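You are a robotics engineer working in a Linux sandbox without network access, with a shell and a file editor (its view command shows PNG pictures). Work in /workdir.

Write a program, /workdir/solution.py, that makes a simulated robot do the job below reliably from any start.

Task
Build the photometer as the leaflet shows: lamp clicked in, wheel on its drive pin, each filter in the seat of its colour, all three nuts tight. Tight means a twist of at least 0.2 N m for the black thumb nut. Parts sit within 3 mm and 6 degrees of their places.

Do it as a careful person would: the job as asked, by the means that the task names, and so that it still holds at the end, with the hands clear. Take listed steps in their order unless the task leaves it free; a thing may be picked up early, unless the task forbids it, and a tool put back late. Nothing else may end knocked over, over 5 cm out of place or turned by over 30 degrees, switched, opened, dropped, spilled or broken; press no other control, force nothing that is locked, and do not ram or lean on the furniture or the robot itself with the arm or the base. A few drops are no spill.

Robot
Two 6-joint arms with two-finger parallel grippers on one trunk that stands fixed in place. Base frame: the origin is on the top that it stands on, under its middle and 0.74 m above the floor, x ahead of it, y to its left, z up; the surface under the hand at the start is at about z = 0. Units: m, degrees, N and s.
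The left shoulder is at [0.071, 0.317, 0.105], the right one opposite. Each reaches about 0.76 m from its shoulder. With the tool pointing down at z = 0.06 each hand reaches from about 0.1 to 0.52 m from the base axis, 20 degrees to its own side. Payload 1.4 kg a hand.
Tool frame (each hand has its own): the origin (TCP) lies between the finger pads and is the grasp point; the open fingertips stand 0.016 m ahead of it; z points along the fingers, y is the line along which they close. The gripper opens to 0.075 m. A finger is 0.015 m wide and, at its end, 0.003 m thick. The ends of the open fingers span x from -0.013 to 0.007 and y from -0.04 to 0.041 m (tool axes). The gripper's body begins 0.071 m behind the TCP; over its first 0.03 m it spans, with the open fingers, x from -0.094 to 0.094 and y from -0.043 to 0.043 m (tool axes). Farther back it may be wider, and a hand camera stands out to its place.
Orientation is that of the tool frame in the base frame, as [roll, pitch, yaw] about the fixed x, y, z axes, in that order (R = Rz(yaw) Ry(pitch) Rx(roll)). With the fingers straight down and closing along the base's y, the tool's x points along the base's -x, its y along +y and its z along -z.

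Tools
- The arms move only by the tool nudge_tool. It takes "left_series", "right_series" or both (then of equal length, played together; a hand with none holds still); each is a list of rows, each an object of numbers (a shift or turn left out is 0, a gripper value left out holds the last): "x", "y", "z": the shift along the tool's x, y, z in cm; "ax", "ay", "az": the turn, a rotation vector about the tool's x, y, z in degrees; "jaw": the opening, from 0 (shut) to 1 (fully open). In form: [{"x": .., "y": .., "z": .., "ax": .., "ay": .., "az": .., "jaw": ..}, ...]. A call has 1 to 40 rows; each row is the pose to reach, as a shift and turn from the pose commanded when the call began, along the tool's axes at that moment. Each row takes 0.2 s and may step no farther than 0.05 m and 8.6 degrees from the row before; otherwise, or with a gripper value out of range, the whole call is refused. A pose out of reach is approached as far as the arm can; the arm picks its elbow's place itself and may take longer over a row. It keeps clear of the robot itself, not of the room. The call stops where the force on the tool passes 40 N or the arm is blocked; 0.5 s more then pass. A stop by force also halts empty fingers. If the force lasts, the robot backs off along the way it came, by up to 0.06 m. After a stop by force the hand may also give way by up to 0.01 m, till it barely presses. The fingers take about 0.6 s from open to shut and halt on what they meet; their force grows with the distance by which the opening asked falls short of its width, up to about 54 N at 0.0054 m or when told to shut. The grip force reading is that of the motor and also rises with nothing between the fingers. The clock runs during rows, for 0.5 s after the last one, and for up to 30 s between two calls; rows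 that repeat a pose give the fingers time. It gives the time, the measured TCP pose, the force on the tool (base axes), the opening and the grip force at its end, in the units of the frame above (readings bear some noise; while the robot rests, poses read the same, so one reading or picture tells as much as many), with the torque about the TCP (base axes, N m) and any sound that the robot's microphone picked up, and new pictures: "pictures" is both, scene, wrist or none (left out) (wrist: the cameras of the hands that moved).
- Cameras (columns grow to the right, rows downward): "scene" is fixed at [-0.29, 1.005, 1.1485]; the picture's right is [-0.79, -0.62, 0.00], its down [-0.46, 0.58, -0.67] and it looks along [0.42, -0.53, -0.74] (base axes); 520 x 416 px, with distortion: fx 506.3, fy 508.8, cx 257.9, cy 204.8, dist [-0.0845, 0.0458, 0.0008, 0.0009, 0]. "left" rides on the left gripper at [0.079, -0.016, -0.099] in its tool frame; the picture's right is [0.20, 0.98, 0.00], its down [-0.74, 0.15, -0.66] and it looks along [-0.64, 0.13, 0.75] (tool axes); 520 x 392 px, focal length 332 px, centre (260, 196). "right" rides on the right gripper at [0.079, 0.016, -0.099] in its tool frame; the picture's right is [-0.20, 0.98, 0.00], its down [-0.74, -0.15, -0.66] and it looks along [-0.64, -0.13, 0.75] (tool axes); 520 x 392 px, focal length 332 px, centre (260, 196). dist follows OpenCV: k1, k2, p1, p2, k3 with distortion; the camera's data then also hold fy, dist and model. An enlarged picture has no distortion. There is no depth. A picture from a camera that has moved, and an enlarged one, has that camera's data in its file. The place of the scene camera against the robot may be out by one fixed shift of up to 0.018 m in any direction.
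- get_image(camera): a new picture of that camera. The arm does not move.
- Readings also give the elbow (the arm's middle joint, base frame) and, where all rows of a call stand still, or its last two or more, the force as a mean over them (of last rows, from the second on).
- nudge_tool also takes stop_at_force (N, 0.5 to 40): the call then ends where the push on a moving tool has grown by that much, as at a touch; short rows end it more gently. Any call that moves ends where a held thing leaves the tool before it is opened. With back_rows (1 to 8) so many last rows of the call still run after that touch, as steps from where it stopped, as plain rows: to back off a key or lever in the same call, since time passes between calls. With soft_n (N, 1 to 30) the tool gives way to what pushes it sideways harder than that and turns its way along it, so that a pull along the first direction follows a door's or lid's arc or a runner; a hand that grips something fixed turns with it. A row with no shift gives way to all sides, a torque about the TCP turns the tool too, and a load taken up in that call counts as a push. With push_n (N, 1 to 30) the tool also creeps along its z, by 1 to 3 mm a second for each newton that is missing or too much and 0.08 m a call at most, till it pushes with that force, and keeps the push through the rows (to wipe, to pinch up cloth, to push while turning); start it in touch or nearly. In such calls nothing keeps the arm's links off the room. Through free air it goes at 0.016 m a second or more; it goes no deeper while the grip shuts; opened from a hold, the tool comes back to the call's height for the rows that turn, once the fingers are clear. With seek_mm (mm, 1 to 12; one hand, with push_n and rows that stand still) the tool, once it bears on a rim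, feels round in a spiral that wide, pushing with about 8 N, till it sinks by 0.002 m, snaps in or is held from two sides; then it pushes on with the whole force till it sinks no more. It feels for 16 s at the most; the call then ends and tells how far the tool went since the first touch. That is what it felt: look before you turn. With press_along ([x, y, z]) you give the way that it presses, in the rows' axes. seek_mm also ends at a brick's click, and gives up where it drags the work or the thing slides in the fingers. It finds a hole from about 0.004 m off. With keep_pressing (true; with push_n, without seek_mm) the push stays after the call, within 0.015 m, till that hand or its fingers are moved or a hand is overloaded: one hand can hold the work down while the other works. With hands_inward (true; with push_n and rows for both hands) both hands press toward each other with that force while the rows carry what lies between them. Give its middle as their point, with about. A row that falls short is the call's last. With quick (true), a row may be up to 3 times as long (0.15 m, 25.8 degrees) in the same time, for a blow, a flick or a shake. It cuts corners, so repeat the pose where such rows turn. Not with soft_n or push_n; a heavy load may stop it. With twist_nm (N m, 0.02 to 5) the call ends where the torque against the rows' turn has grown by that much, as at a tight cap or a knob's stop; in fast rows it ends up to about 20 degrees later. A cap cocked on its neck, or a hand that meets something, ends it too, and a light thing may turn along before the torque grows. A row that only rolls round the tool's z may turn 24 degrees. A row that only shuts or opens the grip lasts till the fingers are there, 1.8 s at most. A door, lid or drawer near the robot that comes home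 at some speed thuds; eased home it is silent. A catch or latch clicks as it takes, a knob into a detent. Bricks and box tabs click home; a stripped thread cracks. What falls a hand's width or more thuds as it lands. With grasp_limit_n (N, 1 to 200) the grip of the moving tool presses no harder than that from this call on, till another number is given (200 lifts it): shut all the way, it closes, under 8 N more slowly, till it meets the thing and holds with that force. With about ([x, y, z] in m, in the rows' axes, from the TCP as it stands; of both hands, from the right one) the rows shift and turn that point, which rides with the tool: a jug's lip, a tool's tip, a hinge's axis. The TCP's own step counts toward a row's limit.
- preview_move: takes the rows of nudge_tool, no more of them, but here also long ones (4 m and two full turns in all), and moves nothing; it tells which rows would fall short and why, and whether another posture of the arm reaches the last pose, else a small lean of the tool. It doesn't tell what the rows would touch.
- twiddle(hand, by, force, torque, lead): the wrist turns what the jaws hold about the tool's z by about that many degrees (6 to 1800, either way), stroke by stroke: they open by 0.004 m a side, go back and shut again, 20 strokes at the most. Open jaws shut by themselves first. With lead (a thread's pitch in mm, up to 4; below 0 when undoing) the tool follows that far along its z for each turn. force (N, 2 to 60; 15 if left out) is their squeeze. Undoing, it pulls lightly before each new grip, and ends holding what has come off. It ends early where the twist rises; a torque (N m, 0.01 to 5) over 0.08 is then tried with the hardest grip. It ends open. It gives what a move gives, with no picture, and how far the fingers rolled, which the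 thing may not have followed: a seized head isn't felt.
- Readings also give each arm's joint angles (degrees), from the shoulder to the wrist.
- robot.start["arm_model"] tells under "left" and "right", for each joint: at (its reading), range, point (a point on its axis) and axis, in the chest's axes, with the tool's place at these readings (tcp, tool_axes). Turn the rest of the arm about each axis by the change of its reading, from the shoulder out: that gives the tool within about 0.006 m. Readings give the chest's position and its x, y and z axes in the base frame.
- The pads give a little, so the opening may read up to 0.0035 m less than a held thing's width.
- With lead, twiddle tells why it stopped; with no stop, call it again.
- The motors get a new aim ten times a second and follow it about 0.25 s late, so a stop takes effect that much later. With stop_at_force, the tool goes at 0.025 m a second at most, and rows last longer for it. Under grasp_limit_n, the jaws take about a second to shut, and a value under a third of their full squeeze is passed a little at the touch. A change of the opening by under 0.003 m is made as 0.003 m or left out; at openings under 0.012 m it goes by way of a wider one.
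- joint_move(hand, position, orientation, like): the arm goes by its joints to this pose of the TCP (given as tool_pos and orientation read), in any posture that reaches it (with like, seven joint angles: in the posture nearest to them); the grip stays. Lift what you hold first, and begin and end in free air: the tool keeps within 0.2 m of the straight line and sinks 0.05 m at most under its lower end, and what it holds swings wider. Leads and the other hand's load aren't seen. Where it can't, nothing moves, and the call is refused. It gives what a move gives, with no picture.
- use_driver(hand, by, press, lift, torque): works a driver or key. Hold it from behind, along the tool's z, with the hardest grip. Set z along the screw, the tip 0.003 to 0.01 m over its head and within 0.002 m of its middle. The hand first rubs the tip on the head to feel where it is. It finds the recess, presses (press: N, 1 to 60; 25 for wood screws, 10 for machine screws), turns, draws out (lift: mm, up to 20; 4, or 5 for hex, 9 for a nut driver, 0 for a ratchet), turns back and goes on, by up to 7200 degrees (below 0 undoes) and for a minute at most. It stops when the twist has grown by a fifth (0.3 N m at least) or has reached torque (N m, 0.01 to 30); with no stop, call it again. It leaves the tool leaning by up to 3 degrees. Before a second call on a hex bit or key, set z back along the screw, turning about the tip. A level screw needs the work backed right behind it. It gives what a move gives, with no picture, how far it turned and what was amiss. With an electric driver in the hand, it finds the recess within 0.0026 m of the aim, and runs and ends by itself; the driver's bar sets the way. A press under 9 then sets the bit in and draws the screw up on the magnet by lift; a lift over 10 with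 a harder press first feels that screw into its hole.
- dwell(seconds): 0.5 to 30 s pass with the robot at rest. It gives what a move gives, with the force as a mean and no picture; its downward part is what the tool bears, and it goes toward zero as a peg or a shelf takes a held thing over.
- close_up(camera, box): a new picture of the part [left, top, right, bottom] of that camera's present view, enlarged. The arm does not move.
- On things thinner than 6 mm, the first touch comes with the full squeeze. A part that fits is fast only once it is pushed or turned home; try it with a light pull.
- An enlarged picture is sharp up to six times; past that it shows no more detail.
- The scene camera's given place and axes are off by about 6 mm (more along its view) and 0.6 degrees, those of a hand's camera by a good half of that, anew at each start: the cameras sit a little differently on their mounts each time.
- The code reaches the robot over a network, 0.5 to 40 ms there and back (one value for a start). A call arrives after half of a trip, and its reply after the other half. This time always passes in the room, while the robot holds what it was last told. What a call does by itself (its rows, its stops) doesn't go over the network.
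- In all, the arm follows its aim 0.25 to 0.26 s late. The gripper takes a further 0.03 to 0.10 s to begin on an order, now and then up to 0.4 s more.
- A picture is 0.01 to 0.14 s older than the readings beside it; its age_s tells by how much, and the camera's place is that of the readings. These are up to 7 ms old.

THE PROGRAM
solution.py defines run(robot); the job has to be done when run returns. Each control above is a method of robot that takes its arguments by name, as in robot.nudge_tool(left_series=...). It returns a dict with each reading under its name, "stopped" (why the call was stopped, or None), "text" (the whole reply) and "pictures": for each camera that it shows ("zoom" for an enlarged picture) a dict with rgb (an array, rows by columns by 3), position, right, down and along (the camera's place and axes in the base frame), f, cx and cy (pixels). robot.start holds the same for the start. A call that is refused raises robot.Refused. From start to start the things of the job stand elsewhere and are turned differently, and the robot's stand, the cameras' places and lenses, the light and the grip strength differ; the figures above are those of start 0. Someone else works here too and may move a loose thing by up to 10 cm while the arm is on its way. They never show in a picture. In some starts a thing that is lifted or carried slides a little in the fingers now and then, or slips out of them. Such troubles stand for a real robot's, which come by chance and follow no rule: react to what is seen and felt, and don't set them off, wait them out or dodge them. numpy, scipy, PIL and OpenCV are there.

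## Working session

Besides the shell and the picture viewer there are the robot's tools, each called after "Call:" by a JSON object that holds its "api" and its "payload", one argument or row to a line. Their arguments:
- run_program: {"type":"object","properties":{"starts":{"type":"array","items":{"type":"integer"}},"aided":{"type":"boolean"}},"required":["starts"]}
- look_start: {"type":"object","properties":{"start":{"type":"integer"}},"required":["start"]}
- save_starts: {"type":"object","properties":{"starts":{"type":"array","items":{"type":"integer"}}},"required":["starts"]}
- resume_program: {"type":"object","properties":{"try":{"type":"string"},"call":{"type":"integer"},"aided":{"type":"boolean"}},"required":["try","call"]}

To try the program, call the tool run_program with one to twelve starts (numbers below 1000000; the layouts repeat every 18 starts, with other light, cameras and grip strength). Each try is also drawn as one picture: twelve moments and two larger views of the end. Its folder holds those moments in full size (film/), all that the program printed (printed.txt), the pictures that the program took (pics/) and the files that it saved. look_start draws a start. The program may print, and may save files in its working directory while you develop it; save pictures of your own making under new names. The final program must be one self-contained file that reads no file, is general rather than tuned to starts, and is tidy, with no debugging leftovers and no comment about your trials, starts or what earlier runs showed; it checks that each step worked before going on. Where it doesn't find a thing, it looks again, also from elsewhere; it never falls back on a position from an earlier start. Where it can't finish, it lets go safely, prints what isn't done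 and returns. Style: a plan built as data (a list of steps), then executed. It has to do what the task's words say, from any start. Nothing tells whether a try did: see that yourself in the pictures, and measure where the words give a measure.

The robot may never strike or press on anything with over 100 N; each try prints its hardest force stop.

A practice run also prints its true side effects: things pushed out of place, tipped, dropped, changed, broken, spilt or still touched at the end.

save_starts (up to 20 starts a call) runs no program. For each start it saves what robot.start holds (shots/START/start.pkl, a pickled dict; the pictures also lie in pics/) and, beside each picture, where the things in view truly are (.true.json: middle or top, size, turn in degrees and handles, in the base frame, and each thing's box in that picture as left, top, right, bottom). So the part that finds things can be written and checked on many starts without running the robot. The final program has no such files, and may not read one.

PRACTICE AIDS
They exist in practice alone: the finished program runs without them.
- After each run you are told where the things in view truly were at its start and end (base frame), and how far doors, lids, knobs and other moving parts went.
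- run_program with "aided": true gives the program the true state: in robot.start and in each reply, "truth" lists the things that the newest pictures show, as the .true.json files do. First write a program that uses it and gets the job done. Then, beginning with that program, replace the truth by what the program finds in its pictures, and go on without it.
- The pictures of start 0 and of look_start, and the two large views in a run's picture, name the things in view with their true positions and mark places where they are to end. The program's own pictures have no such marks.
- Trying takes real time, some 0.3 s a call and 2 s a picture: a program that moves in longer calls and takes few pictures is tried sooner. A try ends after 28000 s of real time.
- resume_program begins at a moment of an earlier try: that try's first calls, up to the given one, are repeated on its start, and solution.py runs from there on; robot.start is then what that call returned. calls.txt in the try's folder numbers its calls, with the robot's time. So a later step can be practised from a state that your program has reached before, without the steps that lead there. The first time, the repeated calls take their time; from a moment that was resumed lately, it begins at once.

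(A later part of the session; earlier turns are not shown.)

View /workdir/v/a.png

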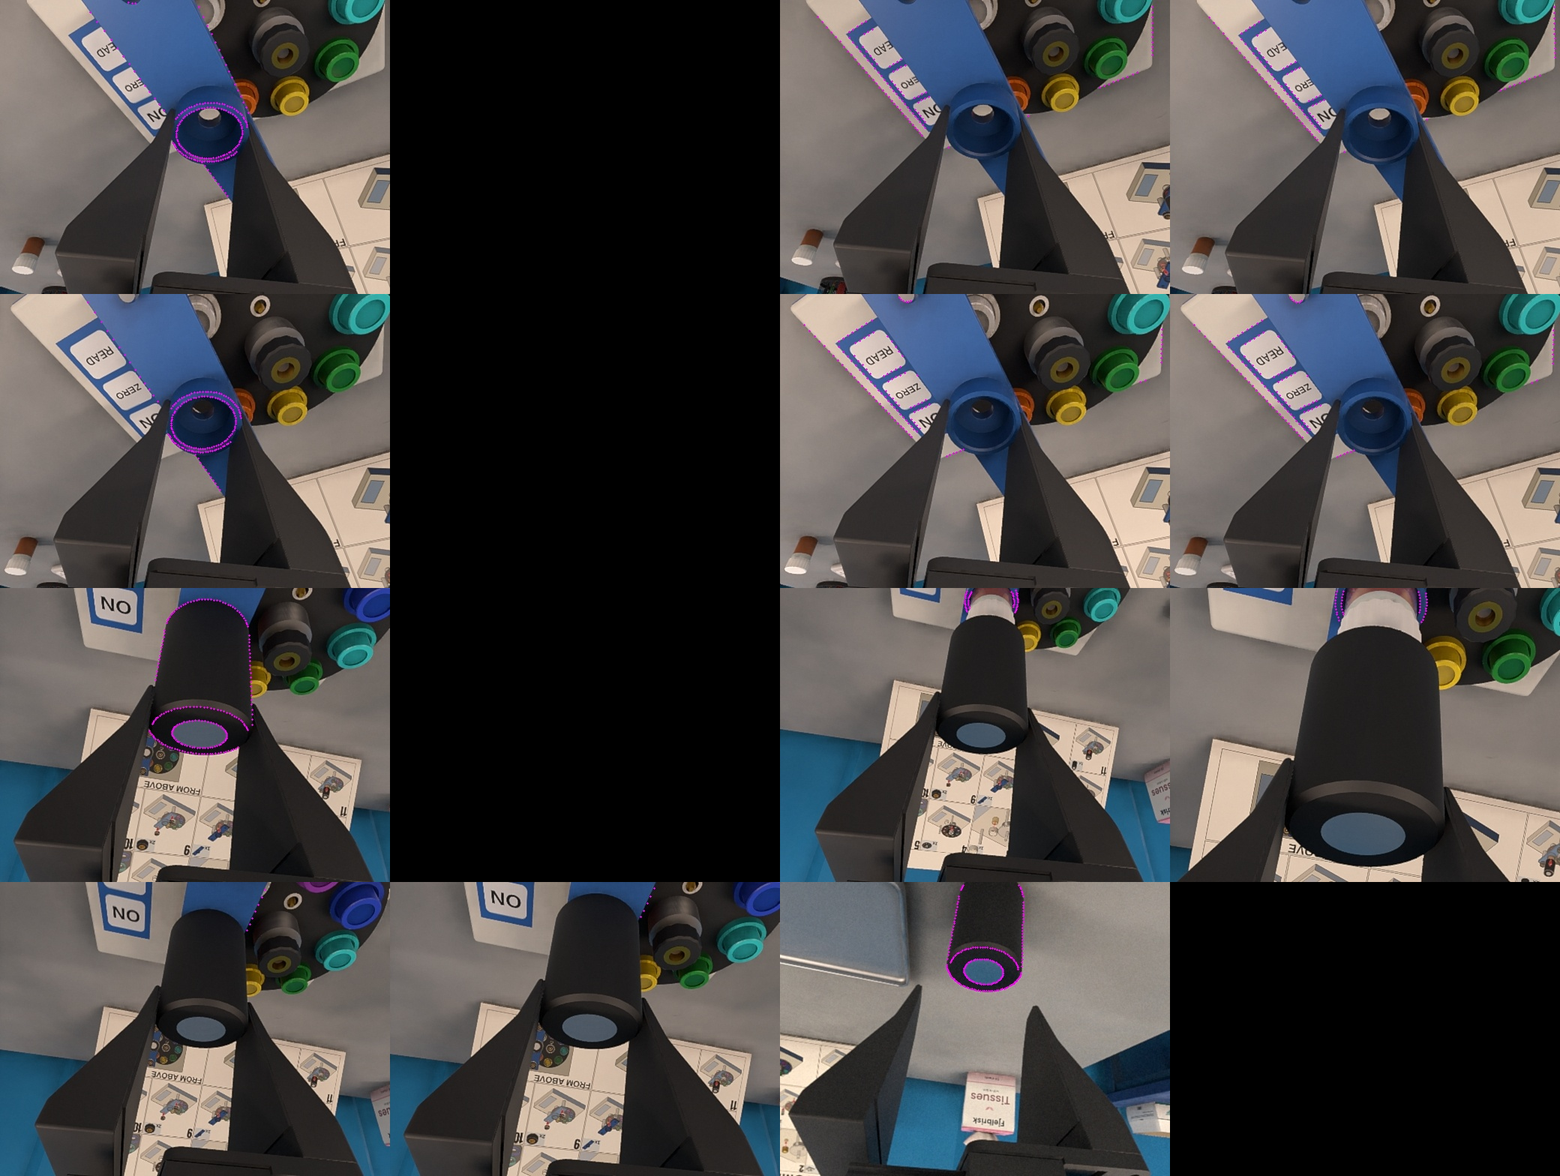

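```bash
cd /workdir; ls; ls dev dev/src; wc -l dev/src/*; cat dev/src/00_head* dev/src/10_geometry* dev/src/20_things*
```

```text
dev
pics
runs
shots
solution.py
start0
v
dev:
__pycache__
an1.py
an2.py
ba.py
ba_base.py
ba_parts.py
ba_parts2.py
base_fit.pkl
basefits.pkl
build.sh
cal7.pkl
calfits.pkl
colours.pkl
common.py
drive_solution.py
ds.py
ed.py
foot.py
full.py
hooks.py
k1.py
kin0.py
lib.py
maximg.pkl
mont.py
off.py
refit.py
spots.pkl
src
src_v1
st.py
survcal.pkl
sv.py
t1.py
t10.py
t11.py
t12.py
t13.py
t14.py
t15.py
t16.py
t17.py
t18.py
t19.py
t2.py
t3.py
t4.py
t5.py
t6.py
t7.py
t8.py
t9.py
truth.pkl
x0.py

dev/src:
00_head.py
10_geometry.py
20_things.py
30_vision.py
35_finding.py
40_arm.py
45_moves.py
50_plan.py
60_builder.py
70_builder.py
90_run.py
   19 dev/src/00_head.py
  147 dev/src/10_geometry.py
  169 dev/src/20_things.py
  256 dev/src/30_vision.py
   89 dev/src/35_finding.py
  126 dev/src/40_arm.py
  246 dev/src/45_moves.py
   77 dev/src/50_plan.py
  168 dev/src/60_builder.py
  303 dev/src/70_builder.py
   39 dev/src/90_run.py
 1639 total
"""Builds the photometer in the leaflet's order, guided by the two hand cameras.

Lengths are in millimetres, poses are 4 x 4 matrices, and angles are radians
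unless they are written as constants times DEG.
"""
from dataclasses import dataclass, field
from functools import cached_property

import cv2
import numpy as np
from numpy.linalg import inv, norm
from scipy.ndimage import grey_closing
from scipy.optimize import least_squares
from scipy.spatial import ConvexHull
from scipy.spatial.transform import Rotation

cv2.setNumThreads(1)
DEG = np.pi / 180


# ------------------------------------------------------------------ geometry

def turn(axis, angle):
    """Pose(s) turned about axis 0, 1 or 2."""
    angle = np.asarray(angle, float)
    i, j = (axis + 1) % 3, (axis + 2) % 3
    pose = np.zeros(angle.shape + (4, 4)) + np.eye(4)
    pose[..., i, i] = pose[..., j, j] = np.cos(angle)
    pose[..., j, i], pose[..., i, j] = np.sin(angle), -np.sin(angle)
    return pose


def shift(x=0.0, y=0.0, z=0.0):
    """Pose(s) shifted without a turn."""
    place = np.stack(np.broadcast_arrays(x, y, z), -1)
    pose = np.zeros(place.shape[:-1] + (4, 4)) + np.eye(4)
    pose[..., :3, 3] = place
    return pose


def twisted(twist):
    """The pose given by a shift and a rotation vector."""
    pose = shift(*twist[:3])
    pose[:3, :3] = Rotation.from_rotvec(twist[3:]).as_matrix()
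    return pose


def twist_of(pose):
    """Shift and rotation vector of one pose or of a row of poses."""
    return np.concatenate([pose[..., :3, 3], Rotation.from_matrix(pose[..., :3, :3]).as_rotvec()], -1)


def carried(pose, points):
    """Points taken from the frame of the pose(s) into the parent frame."""
    return points @ np.swapaxes(pose[..., :3, :3], -1, -2) + pose[..., None, :3, 3]


def yaw_of(pose):
    return np.arctan2(pose[..., 1, 0], pose[..., 0, 0])


def lean_of(pose):
    return np.arccos(np.clip(pose[..., 2, 2], -1, 1))


def levelled(pose):
    return shift(*pose[:3, 3]) @ turn(2, yaw_of(pose))


def wrapped(angle, period=2 * np.pi):
    return (angle + period / 2) % period - period / 2


def circle(radius, z, count, at=(0, 0)):
    angle = np.arange(count) * 2 * np.pi / count
    return np.c_[at[0] + radius * np.cos(angle), at[1] + radius * np.sin(angle), np.full(count, z)]


class Shape:
    """A thing's visible edges and its solid pieces, in its own frame."""

    def __init__(self):
        self.edges = np.zeros((0, 3, 3))  # point, direction, and the side it is seen from
        self.walls, self.drums, self.blocks = [], [], []

    def rim(self, radius, z, facing=0, at=(0, 0)):
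        """A level circle; facing 1 keeps only the half toward the eye, -1 the other half."""
        count = int(np.clip(5 * radius, 20, 100))
        out = circle(1, 0, count)
        return self._add(circle(radius, z, count, at), np.cross([0, 0, 1], out), facing * out)

    def line(self, start, end, facing=(0, 0, 0), step=4):
        span = np.subtract(end, start)
        count = max(3, int(norm(span) / step))
        return self._add(start + np.outer((np.arange(count) + 0.5) / count, span), span / norm(span), facing)

    def wall(self, radius, low, high, at=(0, 0)):
        """The two outlines of an upright cylinder."""
        self.walls.append((np.array(at), radius, np.linspace(low, high, int(4 + (high - low) / 3))))
        return self

    def drum(self, radius, low, high, at=(0, 0)):
        """A solid upright cylinder."""
        self.drums.append((np.array(at), radius, low, high))
        return self

    def block(self, corners):
        """A convex solid."""
        self.blocks.append(np.unique(ConvexHull(corners).equations.round(6), axis=0))
        return self

    def box(self, xs, ys, zs):
        return self.block([(x, y, z) for x in xs for y in ys for z in zs])

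    def _add(self, *columns):
        self.edges = np.concatenate([self.edges, np.stack(np.broadcast_arrays(*columns), 1)])
        return self

    @cached_property
    def points(self):
        """Points all over the shape."""
        return np.vstack([self.edges[::3, 0]] + [circle(radius, z, 10, at) for at, radius, low, high in self.drums
                                                 for z in np.linspace(low, high, 2 + int((high - low) / 20))])

    def outline(self, eye):
        """Points and directions of the edges that face the eye and are not hidden by the shape."""
        point, direction, facing = self.edges.transpose(1, 0, 2)
        sight = (eye - point) / norm(eye - point, axis=1, keepdims=True)
        seen = (facing * sight).sum(1) >= 0.08 * norm(facing, axis=1)
        points, directions = [point[seen]], [direction[seen]]
        for at, radius, heights in self.walls:
            away = eye[:2] - at
            for side in (-1, 1):
                angle = np.arctan2(away[1], away[0]) + side * np.arccos(min(1, radius / norm(away)))
                points.append(circle(0, 0, len(heights), at + radius * np.array([np.cos(angle), np.sin(angle)])))
                points[-1][:, 2] = heights
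                directions.append(np.tile([0, 0, 1.0], (len(heights), 1)))
        points, directions = np.vstack(points), np.vstack(directions)
        seen = ~self.hides(points, eye, -0.3)
        return points[seen], directions[seen]

    def hides(self, points, eye, margin):
        """Which points have a solid, grown by the margin, between them and the eye."""
        hidden = np.zeros(len(points), bool)
        ray = eye - points + 1e-9
        for at, radius, low, high in self.drums:
            ends = (np.array([[low - margin], [high + margin]]) - points[:, 2]) / ray[:, 2]
            enter, leave = np.clip(np.sort(ends, 0), 0, 1)
            start = points[:, :2] - at
            nearest = np.clip(-(start * ray[:, :2]).sum(1) / (ray[:, :2] ** 2).sum(1), enter, leave)
            hidden |= (leave > enter) & (norm(start + nearest[:, None] * ray[:, :2], axis=1) < radius + margin)
        for planes in self.blocks:
            rate = ray @ planes[:, :3].T
            crossing = (margin - points @ planes[:, :3].T - planes[:, 3]) / rate
            enter = np.where(rate < 0, crossing, 0).max(1).clip(0)
            hidden |= np.where(rate > 0, crossing, 1).min(1).clip(max=1) > enter
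        return hidden

    def distance(self, points):
        """How far each point is, at least, from the solids; below zero inside."""
        gaps = [np.maximum(norm(points[..., :2] - at, axis=-1) - radius,
                           np.maximum(low - points[..., 2], points[..., 2] - high))
                for at, radius, low, high in self.drums]
        gaps += [(points @ planes[:, :3].T + planes[:, 3]).max(-1) for planes in self.blocks]
        return np.min(gaps, 0)


# -------------------------------------------------------------------- things

SPINDLE, STUD, DRIVE_PIN = (-30, 0), (18, 0), (-30, -22.5)  # on the base
POSTS = ((18, 66), (18, -66))
SEAT_COLOURS = ("red", "orange", "yellow", "green", "teal", "blue", "purple", "white")
SEATS = {colour: tuple(at[:2]) for colour, at in zip(SEAT_COLOURS, circle(48, 0, 8))}  # on the wheel
COLOURS = {  # the ranges of hue, of saturation and of brightness against the table
    "red": ((-8, 9), (0.3, 1), (0.4, 9)), "orange": ((17, 31), (0.3, 1), (0.5, 9)),
    "yellow": ((46, 60), (0.3, 1), (0.6, 9)), "green": ((105, 140), (0.25, 1), (0.3, 9)),
    "teal": ((168, 192), (0.25, 1), (0.4, 9)), "blue": ((226, 245), (0.3, 1), (0.4, 9)),
    "purple": ((272, 298), (0.25, 1), (0.35, 9)), "navy": ((209, 222), (0.35, 1), (0.4, 9)),
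    "brass": ((34, 50), (0.3, 1), (0.4, 9)), "lamp": ((46, 80), (0.15, 0.65), (0.7, 9)),
    "white": ((0, 360), (0, 0.1), (1.05, 9)), "steel": ((0, 360), (0, 0.3), (0.7, 9)),
    "black": ((0, 360), (0, 0.35), (0, 0.6))}


@dataclass(eq=False)
class Kind:
    """What one sort of thing looks like. Its frame lies at the middle of its foot."""
    name: str
    shape: Shape
    radius: float
    height: float
    rings: list = ()  # (radius, height) of the circles that catch the eye from above
    patches: list = ()  # (colour, points of that colour)
    grip: tuple = ()  # its width where it is gripped, and the fingertips' height above its foot
    ring_at: tuple = (0, 0)
    period: float = 0.0  # the turn after which it looks the same again; 0 if it is round


def base_kind():
    shape = Shape().block([(x * (110 - inset), y * (85 - inset), z) for x in (-1, 1) for y in (-1, 1)
                           for z, inset in ((0, 0), (28, 0), (31.8, 4))])
    for side in (-1, 1):
        shape.line((80.05 + 19.95 * side, -54, 32.2), (80.05 + 19.95 * side, 54, 32.2))
        shape.line((61, 55 * side, 32.2), (99, 55 * side, 32.2))
        for y in (48.65, 19.74, 14.52):
            shape.line((70, y * side, 32.2), (90, y * side, 32.2))
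        for y in (-34, 0, 34):
            shape.line((80.12 + 15.32 * side, y - 10, 32.2), (80.12 + 15.32 * side, y + 10, 32.2))
        shape.line((109.6 * side, -75, 30.4), (109.6 * side, 75, 30.4), (-side, 0, 0))
        shape.line((-100, 84.6 * side, 30.4), (100, 84.6 * side, 30.4), (0, -side, 0))
    for at, low, top in ((SPINDLE, 56, 88), (POSTS[0], 32, 100), (POSTS[1], 32, 100)):
        shape.wall(4, low + 2, top - 18, at).rim(3, top, -1, at).drum(4, low, top - 1, at)
    shape.rim(28, 56, at=SPINDLE).drum(28, 53, 56, SPINDLE).rim(19.85, 32, 1, SPINDLE).drum(20, 32, 53, SPINDLE)
    shape.rim(4, 38, -1, STUD).rim(4.85, 32, 1, STUD).drum(5, 32, 37, STUD)
    frame = [(x, y, 32) for x in (62.4, 97.7) for y in (-40, -17, 17, 40)] + [(80, 52, 32), (80, -52, 32)]
    top = [(x, y, 32) for x in (-95, -70, 45) for y in (-70, -45, 45, 70)]
    return Kind("base", shape, 140, 100, [(28, 56)], [("navy", np.array(frame)), ("white", np.array(top))],
                ring_at=SPINDLE, period=360 * DEG)


def wheel_kind():
    shape = Shape().rim(66, 4, -1).rim(66, 0, 1).drum(66, 0, 4).rim(15, 20).rim(4.55, 20).drum(15, 4, 20)
    shape.rim(5.25, 4.2, at=(0, -22.5))
    patches = [("black", circle(60, 4, 16)[1::2])]
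    for colour, at in SEATS.items():
        shape.rim(13.9, 9, -1, at).rim(13.9, 4, 1, at).rim(10.9, 9, at=at).drum(13.9, 4, 9, at)
        patches.append((colour, circle(12.4, 9, 8, at)))
    return Kind("wheel", shape, 66, 20, [(66, 3)], patches, (30, 8), period=360 * DEG)


def bridge_kind():
    shape = Shape().box((-19, 19), (-80, 80), (0, 8)).rim(18.6, 24).rim(16.07, 24).drum(18.6, 8, 24)
    for side in (-1, 1):
        for z, facing in ((8, -side), (0, side)):
            shape.line((19 * side, -77, z), (19 * side, 77, z), (facing, 0, 0))
            shape.line((-17, 80 * side, z), (17, 80 * side, z), (0, facing, 0))
        shape.rim(4.95, 8, at=(0, 66 * side))
    plate = [(x, y, 8) for x in (-12, 12) for y in (-72, -55, -40, 40, 55, 72)]
    return Kind("bridge", shape, 82, 24, [(18.6, 24), (16, 24)], [("navy", np.array(plate))], (37.2, 12),
                period=180 * DEG)


def filter_kind(colour):
    shape = Shape().rim(10, 15.4).rim(6.94, 16).rim(10, 1.1, 1).wall(10, 2, 14).drum(10, 1.1, 15.4)
    return Kind(colour + " filter", shape, 10, 16, [(10, 15.4)], [(colour, circle(8.4, 16, 12))], (20, 7.5))


BASE, WHEEL, BRIDGE = base_kind(), wheel_kind(), bridge_kind()
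FILTERS = {colour: filter_kind(colour) for colour in SEAT_COLOURS}
PLUG = Kind("lamp plug",
            Shape().rim(5, 16.2).rim(9, 14.8).rim(9, 0, 1).wall(9, 1, 13).drum(9, 0, 14.8),
            9, 16, [(9, 14.8), (5, 16.2)], [("lamp", circle(2.5, 16.2, 6)), ("brass", circle(7.3, 16, 10))], (18, 4))
DIFFUSER = Kind("diffuser",
                Shape().rim(13, 13).rim(13, 0, 1).wall(13, 1, 12).drum(13, 0, 13),
                13, 14, [(13, 13)], [("white", np.vstack([circle(10, 13.5, 8), circle(4, 14, 4)]))], (26, 3.5))
NUT = Kind("thumb nut",
           Shape().rim(7.25, 16).rim(4.35, 16).rim(13.4, 14.6, -1).rim(13.4, 5, 1).drum(13.3, 5, 14.6).drum(7.2, 0, 16),
           13.5, 16, [(13.3, 14.6), (7.2, 16)], [("black", circle(10, 16, 10)), ("brass", circle(5.8, 16, 8))], (27, 4.5))
SPACER = Kind("spacer",
              Shape().rim(9, 48).rim(5.66, 48).rim(9, 0, 1).wall(9, 2, 46).drum(9, 0, 48),
              9, 48, [(9, 48), (5, 48)], [("steel", circle(7.3, 48, 8)), ("black", circle(1.5, 48, 4))], (18, 32))
VIAL = Kind("vial",
            Shape().rim(15.6, 53).rim(14.5, 0, 1).wall(14.5, 2, 28).wall(16, 38, 50).drum(14.5, 0, 36).drum(15.6, 36, 53),
            16, 53, [(15.8, 53)], [("white", np.vstack([circle(12, 53, 8), circle(5, 53, 4)]))], (32, 37))
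HOOD = Kind("hood",
            Shape().rim(12, 62.3).rim(23, 60, -1).rim(21, 62, 1).rim(23, 0, 1).wall(23, 2, 58).drum(23, 0, 60),
            23, 62, [(23, 60), (12, 62.3)], [("black", circle(17, 62, 12)), ("steel", circle(6, 62.3, 6))], (46, 42))
POLE = Kind("camera pole", Shape().drum(52, 0, 50).drum(42, 0, 110).drum(35, 0, 200, (-25, 0)).drum(45, 0, 500, (-65, 0)),
            110, 500)
SHOULDER = Kind("shoulder", Shape().drum(55, 0, 350), 55, 350)
PILLAR = Kind("backdrop", Shape().drum(40, 0, 90).drum(40, 0, 280, (25, 0)), 65, 280)

FINGER = np.array([  # along the tool's z: how far back a finger reaches in x, and its thickness
    (-71, -94, 28), (-54, -94, 23), (-47, -72, 20), (-40, -60, 17), (-27, -45, 12), (-13, -31, 7), (3, -17, 4.5),
    (16.3, -5, 2.5)])


def hand_shape(opening):
    """The fingers and what else of the hand its camera sees, in the tool's frame."""
    shape = Shape().box((-94, 12), (-70, 70), (-140, -58))
    for side in (-1, 1):
        for sections in (FINGER[5:], FINGER[3:6], FINGER[1:4]):
            shape.block([(x, side * (opening / 2 + y), z) for z, back, thickness in sections
                         for x in (7.5, back) for y in (0, thickness)])
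    return shape


def hand_points(opening, side):
    """Points all over the hand, in the tool's frame."""
    points = []
    for z in (16.3, 12, 8, 3, -2, -8, -13, -20, -27, -34, -40, -47, -54):
        back, thickness = (np.interp(z, FINGER[:, 0], column) for column in FINGER.T[1:])
        points += [(x, sign * (opening / 2 + y), z) for x in np.linspace(back, 7, 4 if z > 0 else 6 if z > -30 else 8)
                   for y in (0, thickness) for sign in (-1, 1)]
    points += [(x, y, z) for x in np.linspace(-94, 10, 8) for y in np.linspace(-43, 43, 7) for z in (-71, -101)]
    camera = np.array([84, -16 if side == "left" else 16, -103])
    points += [camera + (x, y, z) for x in (-15, 15) for y in (-15, 0, 15) for z in (-15, 15)]
    return np.vstack([points, np.linspace(camera, (-10, 0, -140), 6)]
                     + [circle(36, z, 8, (-44, 0)) for z in (-140, -180)])


def open_fingers():
    """The outline of the fully open fingers against the table, in the tool's frame."""
    shape = Shape()
    outside = np.array([(6.29, 39.94, 15.56), (7.36, 44.14, -12.74), (8.29, 54.49, -40)])
    inside = np.array([(5.94, 37.5, 16.2), (-4.9, 37.5, 16.51), (-16.81, 37.5, 3.38), (-28.68, 37.5, -14)])
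    for corners in (outside, inside, outside * [1, -1, 1], inside * [1, -1, 1]):
        for start, end in zip(corners, corners[1:]):
            shape.line(start, end, step=1.5)
    return shape


@dataclass(eq=False)
class Thing:
    kind: Kind
    pose: np.ndarray
    lost: bool = False  # it is no longer known to be at that pose

    @property
    def place(self):
        return self.pose[:3, 3]

    @property
    def upright(self):
        return lean_of(self.pose) < 4 * DEG

    @property
    def solid(self):
        return self.kind.shape, self.pose

    @property
    def points(self):
        return carried(self.pose, self.kind.shape.points)

    def distance(self, points):
        return self.kind.shape.distance(carried(inv(self.pose), points))
```

```bash
cd /workdir; cat dev/src/30_vision* dev/src/35_finding*
```

```text
# -------------------------------------------------------------------- vision

def sample(image, pixels):
    pixels = pixels.astype(np.float32)
    return cv2.remap(image, pixels[..., 0], pixels[..., 1], cv2.INTER_LINEAR)


def edge_field(image, floor):
    """Edges as vectors at twice their angle: long where an edge is clear, whatever its sign."""
    gx, gy = cv2.Sobel(image, -1, 1, 0, scale=1 / 8), cv2.Sobel(image, -1, 0, 1, scale=1 / 8)
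    xx, yy, xy = (cv2.transform(a * b, np.ones((1, 3))) for a, b in ((gx, gx), (gy, gy), (gx, gy)))
    return np.dstack([xx - yy, 2 * xy]) / (xx + yy + floor ** 2)[..., None]


class Picture:
    """One picture with its lens, the camera's pose and the hand that shows in it."""

    def __init__(self, data, eye, hand=None, grey=None):
        self.data, self.grey, self.colour_maps = data, grey, {}
        self.focal, self.centre = data["f"], np.array([data["cx"], data["cy"]]) - 0.5
        self.size = np.array(data["rgb"].shape[1::-1])
        self.eye, self.hand = eye, hand

    def forget(self):
        """Frees the memory that all that was worked out from the picture takes."""
        self.colour_maps.clear()
        for name in ("rgb", "edges", "hsv", "plan"):
            vars(self).pop(name, None)

    @cached_property
    def rgb(self):
        return cv2.GaussianBlur(self.data["rgb"].astype(np.float32), (0, 0), 0.8)

    @cached_property
    def grain(self):
        """The slope of brightness that noise alone gives."""
        return max(0.5, float(np.median(norm(cv2.Sobel(self.rgb, -1, 1, 0, scale=1 / 8)[::3, ::3], axis=2))))

    @cached_property
    def edges(self):
        return edge_field(self.rgb, 3 * self.grain)

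    @cached_property
    def hsv(self):
        return cv2.split(cv2.cvtColor(self.rgb / np.float32(self.grey), cv2.COLOR_RGB2HSV))

    @cached_property
    def clear(self):
        """1 where the hand leaves the view free."""
        u, v = np.meshgrid(*((np.arange(0, size, 4) + 1.5 - at) / self.focal for size, at in zip(self.size, self.centre)))
        view = inv(self.hand[1]) @ self.eye
        far = carried(view, 1000 * np.c_[u.ravel(), v.ravel(), np.ones(u.size)])
        free = ~self.hand[0].hides(far, view[:3, 3], 1).reshape(u.shape)
        return cv2.resize(free.astype(np.float32), tuple(self.size))

    def colour_map(self, colour):
        """For each pixel, from 0 to 1, how well it fits the colour."""
        if colour not in self.colour_maps:
            hue, saturation, brightness = self.hsv
            ranges = COLOURS[colour]
            hue = wrapped(hue - np.float32(np.mean(ranges[0])), 360) + np.float32(np.mean(ranges[0]))
            outside = [np.maximum(np.maximum(low - value, value - high), 0) / softness for value, (low, high), softness
                       in zip((hue, saturation, brightness), ranges, (3, 0.08, 0.15))]
            self.colour_maps[colour] = np.exp(-sum(each ** 2 for each in outside)) * self.clear
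        return self.colour_maps[colour]

    def likeness(self, kind, poses):
        """For each pose, from 0 to 1, how well the picture has the colours of a thing that stands there."""
        shares = []
        for colour, points in kind.patches:
            pixels = self.project(carried(poses, points))
            found, seen = sample(self.colour_map(colour), pixels), sample(self.clear, pixels)
            shares.append((found.mean(1) + 0.03) / (seen.mean(1) + 0.1))
        return np.prod(shares, 0) ** (1 / len(shares))

    @cached_property
    def plan(self):
        return Plan(self)

    def sees(self, points):
        """Which far points are in the frame and beside the hand."""
        return sample(self.clear, self.project(points)[None])[0] > 0.5

    def project(self, points):
        local = carried(inv(self.eye), points)
        return self.centre + self.focal * local[..., :2] / np.maximum(local[..., 2:], 1)

    def shows(self, points, others=(), margin=2.0):
        """Which points are in the frame and hidden neither by the hand nor by other (shape, pose) pairs."""
        pixels = self.project(points)
        seen = ((pixels > 3) & (pixels < self.size - 4)).all(1)
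        for shape, pose, grown in [(*other, 0.5) for other in others] + ([(*self.hand, margin)] if self.hand else []):
            back = inv(pose)
            seen &= ~shape.hides(carried(back, points), (back @ self.eye)[:3, 3], grown)
        return seen


class Outline:
    """A shape's visible edge points in one picture, and how they move with the shape."""

    def __init__(self, picture, shape, pose, others, margin):
        self.picture = picture
        points, directions = shape.outline((inv(pose) @ picture.eye)[:3, 3])
        seen = picture.shows(carried(pose, points), others, margin)
        points, directions = points[seen], directions[seen]
        view = inv(picture.eye) @ pose
        local = carried(view, points)
        self.pixels = picture.project(carried(pose, points))
        self.scale = picture.focal / local[:, 2]
        lens = np.zeros((len(points), 2, 3))
        lens[:, 0, 0] = lens[:, 1, 1] = 1
        lens[:, :, 2] = -local[:, :2] / local[:, 2:]
        by_shift = self.scale[:, None, None] * lens @ view[:3, :3]
        self.motion = np.concatenate([by_shift, np.cross(points[:, None], by_shift)], 2)
        along = np.einsum("nij,nj->ni", by_shift, directions)
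        self.along = along / norm(along, axis=1, keepdims=True)
        self.across = self.along[:, ::-1] * [-1, 1]

    def agreement(self, twists, blur):
        """How well the picture's edges follow the outline after each of the twists."""
        edges = cv2.GaussianBlur(self.picture.edges, (0, 0), blur) if blur else self.picture.edges
        found = sample(edges, self.pixels + np.tensordot(twists, self.motion, (1, 2)))
        x, y = self.across.T
        return (found * np.c_[x * x - y * y, 2 * x * y]).sum(2).mean(1)

    def misses(self, reach):
        """How far across the outline the likeliest edge lies, in pixels, and how clear it is."""
        steps = np.arange(-reach - 1.5, reach + 1.6, 0.5)
        grid = self.pixels[:, None] + steps[:, None] * self.across[:, None]
        profile = sum(sample(self.picture.rgb, grid + k * self.along[:, None]) for k in (-1.5, 0, 1.5))
        slope = norm(profile[:, 4:] - profile[:, :-4], axis=2) / 6
        before, here, after = slope[:, :-2], slope[:, 1:-1], slope[:, 2:]
        merit = np.sqrt(here) * (here >= after) * (here > before) * np.exp(-1.4 * (steps[3:-3] / reach) ** 2)
        best = np.arange(len(merit)), merit.argmax(1)
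        before, here, after = before[best], here[best], after[best]
        miss = steps[3:-3][best[1]] + 0.25 * (before - after) / np.minimum(before - 2 * here + after, -1e-6)
        return miss, (merit[best] > 0) * here ** 2 / (here ** 2 + (3 * self.picture.grain) ** 2)


@dataclass
class Fit:
    pose: np.ndarray
    quality: float = 0.0  # from 0 for no likeness to 1 for every edge in place
    count: int = 0  # edge points in view
    certainty: np.ndarray = None  # inverse covariance of a twist of the pose, from the pictures alone

    def good(self, quality=0.3, count=25):
        return self.quality > quality and self.count >= count


def slack(shifts, turns, frame=np.eye(4)):
    """The twists by which a guess may be off: millimetres along and degrees about the axes of a frame."""
    axes = frame[:3, :3]
    twists = np.block([[axes, np.cross(frame[:3, 3], axes.T).T], [np.zeros((3, 3)), axes]])
    return twists * np.r_[np.broadcast_to(shifts, 3), np.broadcast_to(turns, 3) * DEG]


def search(outline, spread):
    """The twist, within about twice the spread, that lays the outline best on the picture's edges."""
    random = np.random.default_rng(0)
    motion = outline.motion @ spread
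    squares, axes = np.linalg.eigh(np.einsum("nij,nik->jk", motion, motion) / len(motion))
    squares = abs(squares)
    seeds, width = np.zeros((1, 6)), 1.5 * np.sqrt(squares[-1])
    cell = width / 2
    while width > 1:
        steps = random.normal(size=(1200, 6)) / np.sqrt(0.7 + squares / width ** 2) @ axes.T
        tries = np.vstack([seeds, seeds[random.integers(len(seeds), size=len(steps))] + steps])
        merit = outline.agreement(tries @ spread.T, max(0.8, width / 5)) * np.exp(-0.01 * (tries ** 2).sum(1))
        tries = tries[np.argsort(-merit)]
        rivals = np.unique(np.round(tries @ axes * np.sqrt(squares) / cell)[:, -2:], axis=0, return_index=True)[1]
        seeds, width = np.vstack([tries[:10], tries[np.sort(rivals)[1:9]]]), 0.65 * width
    return spread @ seeds[0]


def fit(shape, guess, spread, pictures, others=(), margin=2.0):
    """Lays a shape on the pictures' edges, from a guess and the slack that it has."""
    def outlines(pose):
        every = [Outline(picture, shape, pose, others, margin) for picture in pictures]
        return [outline for outline in every if len(outline.pixels) >= 8]

    first = outlines(guess)
    if not first:
        return Fit(guess)
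    pose, certainty = guess @ twisted(search(first[0], spread)), None
    for reach in (5, 4, 4, 3, 3, 2, 2, 2):
        rows, misses = [np.zeros((0, 6))], [[]]
        for outline in outlines(pose):
            miss, clear = outline.misses(reach)
            noise = np.hypot(0.5, 0.15 * outline.scale)
            weight = np.sqrt(clear / (1 + (miss / np.maximum(noise, reach - 2.0)) ** 2)) / noise
            rows.append(weight[:, None] * np.einsum("ni,nij->nj", outline.across, outline.motion))
            misses.append(weight * miss)
        rows, prior = np.vstack(rows), inv(spread @ spread.T)
        certainty = rows.T @ rows
        pull = rows.T @ np.concatenate(misses) - prior @ twist_of(inv(guess) @ pose)
        pose = pose @ twisted(np.linalg.solve(certainty + prior, pull))
    last = outlines(pose)
    counts = [len(outline.pixels) for outline in last]
    quality = np.dot([outline.agreement(np.zeros((1, 6)), 0)[0] for outline in last], counts) / max(1, sum(counts))
    return Fit(pose, quality, sum(counts), certainty)


def ring_scores(edges, radius):
    """For each pixel, how well the edges round it make a circle of that radius."""
    y, x = np.mgrid[-int(radius) - 2:int(radius) + 3, -int(radius) - 2:int(radius) + 3] + 1e-6
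    band = np.exp(-((np.hypot(x, y) - radius) / max(0.7, 0.03 * radius)) ** 2)
    band /= band.sum() * (x * x + y * y)
    return cv2.filter2D(edges[0], -1, band * (x * x - y * y)) + cv2.filter2D(edges[1], -1, band * 2 * x * y)


class Plan:
    """A picture redrawn as if the camera looked straight down, so that level circles are round."""

    def __init__(self, picture):
        self.picture, self.known = picture, {}
        focal, (cx, cy) = picture.focal, picture.centre
        lens = np.array([[focal, 0, cx], [0, focal, cy], [0, 0, 1]]) @ picture.eye[:3, :3].T
        corners = np.array([(u, v, 1) for u in (0, picture.size[0]) for v in (0, picture.size[1])]) @ inv(lens).T
        corners = focal * np.clip(corners[:, :2] / np.maximum(-corners[:, 2:], 1e-3), -1.5, 1.5)
        self.origin = corners.min(0)
        size = np.maximum(corners.max(0) - self.origin, 8).astype(int)
        warp = lens @ [[1, 0, self.origin[0]], [0, 1, self.origin[1]], [0, 0, -focal]]
        image = cv2.warpPerspective(picture.rgb, warp, tuple(size), flags=cv2.INTER_LINEAR | cv2.WARP_INVERSE_MAP)
        self.edges = cv2.split(edge_field(image, 3 * picture.grain))

    def circles(self, rings, floor):
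        """Places (x, y, score) where such rings show on a thing that stands at the floor's height."""
        key = tuple(rings), floor
            eye, focal = self.picture.eye[:3, 3], self.picture.focal
            depth = max(eye[2] - floor - rings[0][1], 40)
            scores = sum(ring_scores(self.edges, radius * focal / depth) for radius, _ in rings) / len(rings)
            v, u = np.nonzero((scores >= cv2.dilate(scores, np.ones((7, 7)))) & (scores > 0.2))
            best = np.argsort(-scores[v, u])[:40]
            self.known[key] = np.c_[eye[:2] + (np.c_[u, v] + self.origin) * depth / focal, scores[v, u]][best]

    def spots(self, kind, floor):
        """The likeliest poses of such a thing, best first, each with a score from 0 to 1."""
        circles = self.circles(kind.rings, floor)
        if not len(circles):
            return []
        yaws = np.arange(0, kind.period + 1e-9, 3 * DEG)
        poses = shift(circles[:, :1], circles[:, 1:2], floor) @ turn(2, yaws) @ shift(*-np.array(kind.ring_at))
        likeness = self.picture.likeness(kind, poses.reshape(-1, 4, 4)).reshape(len(circles), -1)
        scores, best = likeness.max(1) * circles[:, 2], likeness.argmax(1)
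        return [(scores[i], poses[i, best[i]]) for i in np.argsort(-scores)[:6] if likeness[i, best[i]] > 0.35]


def table_grey(pictures):
    """The colour that a camera gives to the grey table."""
    pixels = np.vstack([picture.rgb[:250:4, ::4].reshape(-1, 3) for picture in pictures])
    pixels = pixels[(pixels.min(1) > np.maximum(60, 0.7 * pixels.max(1))) & (pixels.max(1) < 240)]
    return np.median(pixels / pixels.mean(1, keepdims=True), 0) * np.median(pixels.mean(1))


# ------------------------------------------------------------ finding things

FLOOR = 2.0  # between the table and the bottom of a tray
TABLE = np.stack(np.meshgrid(np.arange(0, 701, 5.0), np.arange(-850, 851, 5.0), 0.0, indexing="ij"), -1)[:, :, 0]


def on_table(pose):
    return -50 < pose[0, 3] < 720 and abs(pose[1, 3]) < 900


def bare_table(pictures):
    """For each point of TABLE, 1 if most of the pictures that show it show plain grey there."""
    plain = seen = 0
    for picture in pictures:
        _, saturation, brightness = picture.hsv
        smooth = cv2.blur(norm(picture.edges, axis=2), (5, 5)) < 0.3
        pixels = picture.project(TABLE)
        plain += sample(picture.clear * (smooth & (saturation < 0.12) & (abs(brightness - 0.9) < 0.35)), pixels)
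        seen += sample(picture.clear, pixels)
        picture.forget()
    return cv2.medianBlur(np.uint8(plain > 0.55 * seen), 5)


def backdrop(bare, parts):
    """Pillars that stand for the leaflet and for whatever else lies behind the bare table and the parts."""
    free = bare > 0
    for thing in parts:
        free |= thing.distance(TABLE + (0, 0, 2)) < 35
    ends = grey_closing(np.where(free, TABLE[..., 0], 0).max(0), 40)
    return [Thing(PILLAR, shift(x + 55, y)) for x, y in zip(ends[::6], TABLE[0, ::6, 1]) if 450 < x < 680]


def sightings(kind, picture):
    """(score, pose) for each spot in the picture that looks like such a thing, best first."""
    found = []
    for score, pose in picture.plan.spots(kind, FLOOR):
        if score > 0.25 and on_table(pose):
            laid = fit(kind.shape, pose, slack((2, 2, 3), (1, 1, 3)), [picture])
            standing = np.exp(-((laid.pose[2, 3] - FLOOR) / 12) ** 2)
            found.append((laid.quality * picture.likeness(kind, laid.pose[None])[0] * standing, laid.pose))
    return sorted(found, key=lambda each: -each[0])


def votes(kind, pictures, seen):
    """(score, thing) for each place where the pictures agree on such a thing, given what is seen in each."""
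    top = circle(kind.rings[0][0], kind.rings[0][1], 6, kind.ring_at)
    result = []
    for _, pose in sum(seen, []):
        scores, weights, poses = [], [], []
        for picture, each in zip(pictures, seen):
            away = norm(picture.eye[:3, 3] - pose[:3, 3])
            near = [(score, other) for score, other in each if norm(other[:2, 3] - pose[:2, 3]) < 4 + away / 60]
            if near or picture.sees(carried(pose, top)).all():
                score, other = near[0] if near else (0, pose)
                scores.append(score), weights.append(min(2, (450 / away) ** 4)), poses.append(other)
        merit = np.multiply(scores, weights)
        agreed = levelled(poses[merit.argmax()])
        agreed[:3, 3] = np.average([other[:3, 3] for other in poses], 0, merit + 1e-6)
        result.append((0.75 * merit.sum() / (sum(weights) + 0.3) + 0.25 * max(scores), Thing(kind, agreed)))
    return result


def find_things(kinds, pictures, known, wanted=lambda thing: True):
    """The best match for each of the kinds among what stands on the table, where no other thing does."""
    seen = {kind: [] for kind in kinds}
    for picture in pictures:
        for kind in seen:
            seen[kind].append(sightings(kind, picture))
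        picture.forget()
    candidates = [vote for kind in seen for vote in votes(kind, pictures, seen[kind]) if vote[0] > 0.35 and wanted(vote[1])]
    missing, found = list(kinds), []
    for score, thing in sorted(candidates, key=lambda vote: -vote[0] - bool(vote[1].kind.period)):
        foot = thing.place + [0, 0, 1.0]
        if thing.kind in missing and all(other.distance(foot[None])[0] > 4 for other in known + found):
            missing.remove(thing.kind)
            found.append(thing)
    return found


def find_base(picture, guess=None):
    """The base's fit in a picture whose camera may be some degrees off, or None."""
    guesses = [pose for _, pose in picture.plan.spots(BASE, 0)[:2] if on_table(pose)] if guess is None else [guess]
    for pose in guesses:
        laid = fit(BASE.shape, pose, slack((3, 3, 10) if guess is None else 10, 2), [picture], margin=5)
        if laid.good(0.6, 150):
            return fit(BASE.shape, laid.pose, slack(3, 2), [picture], margin=5)
    return None
```

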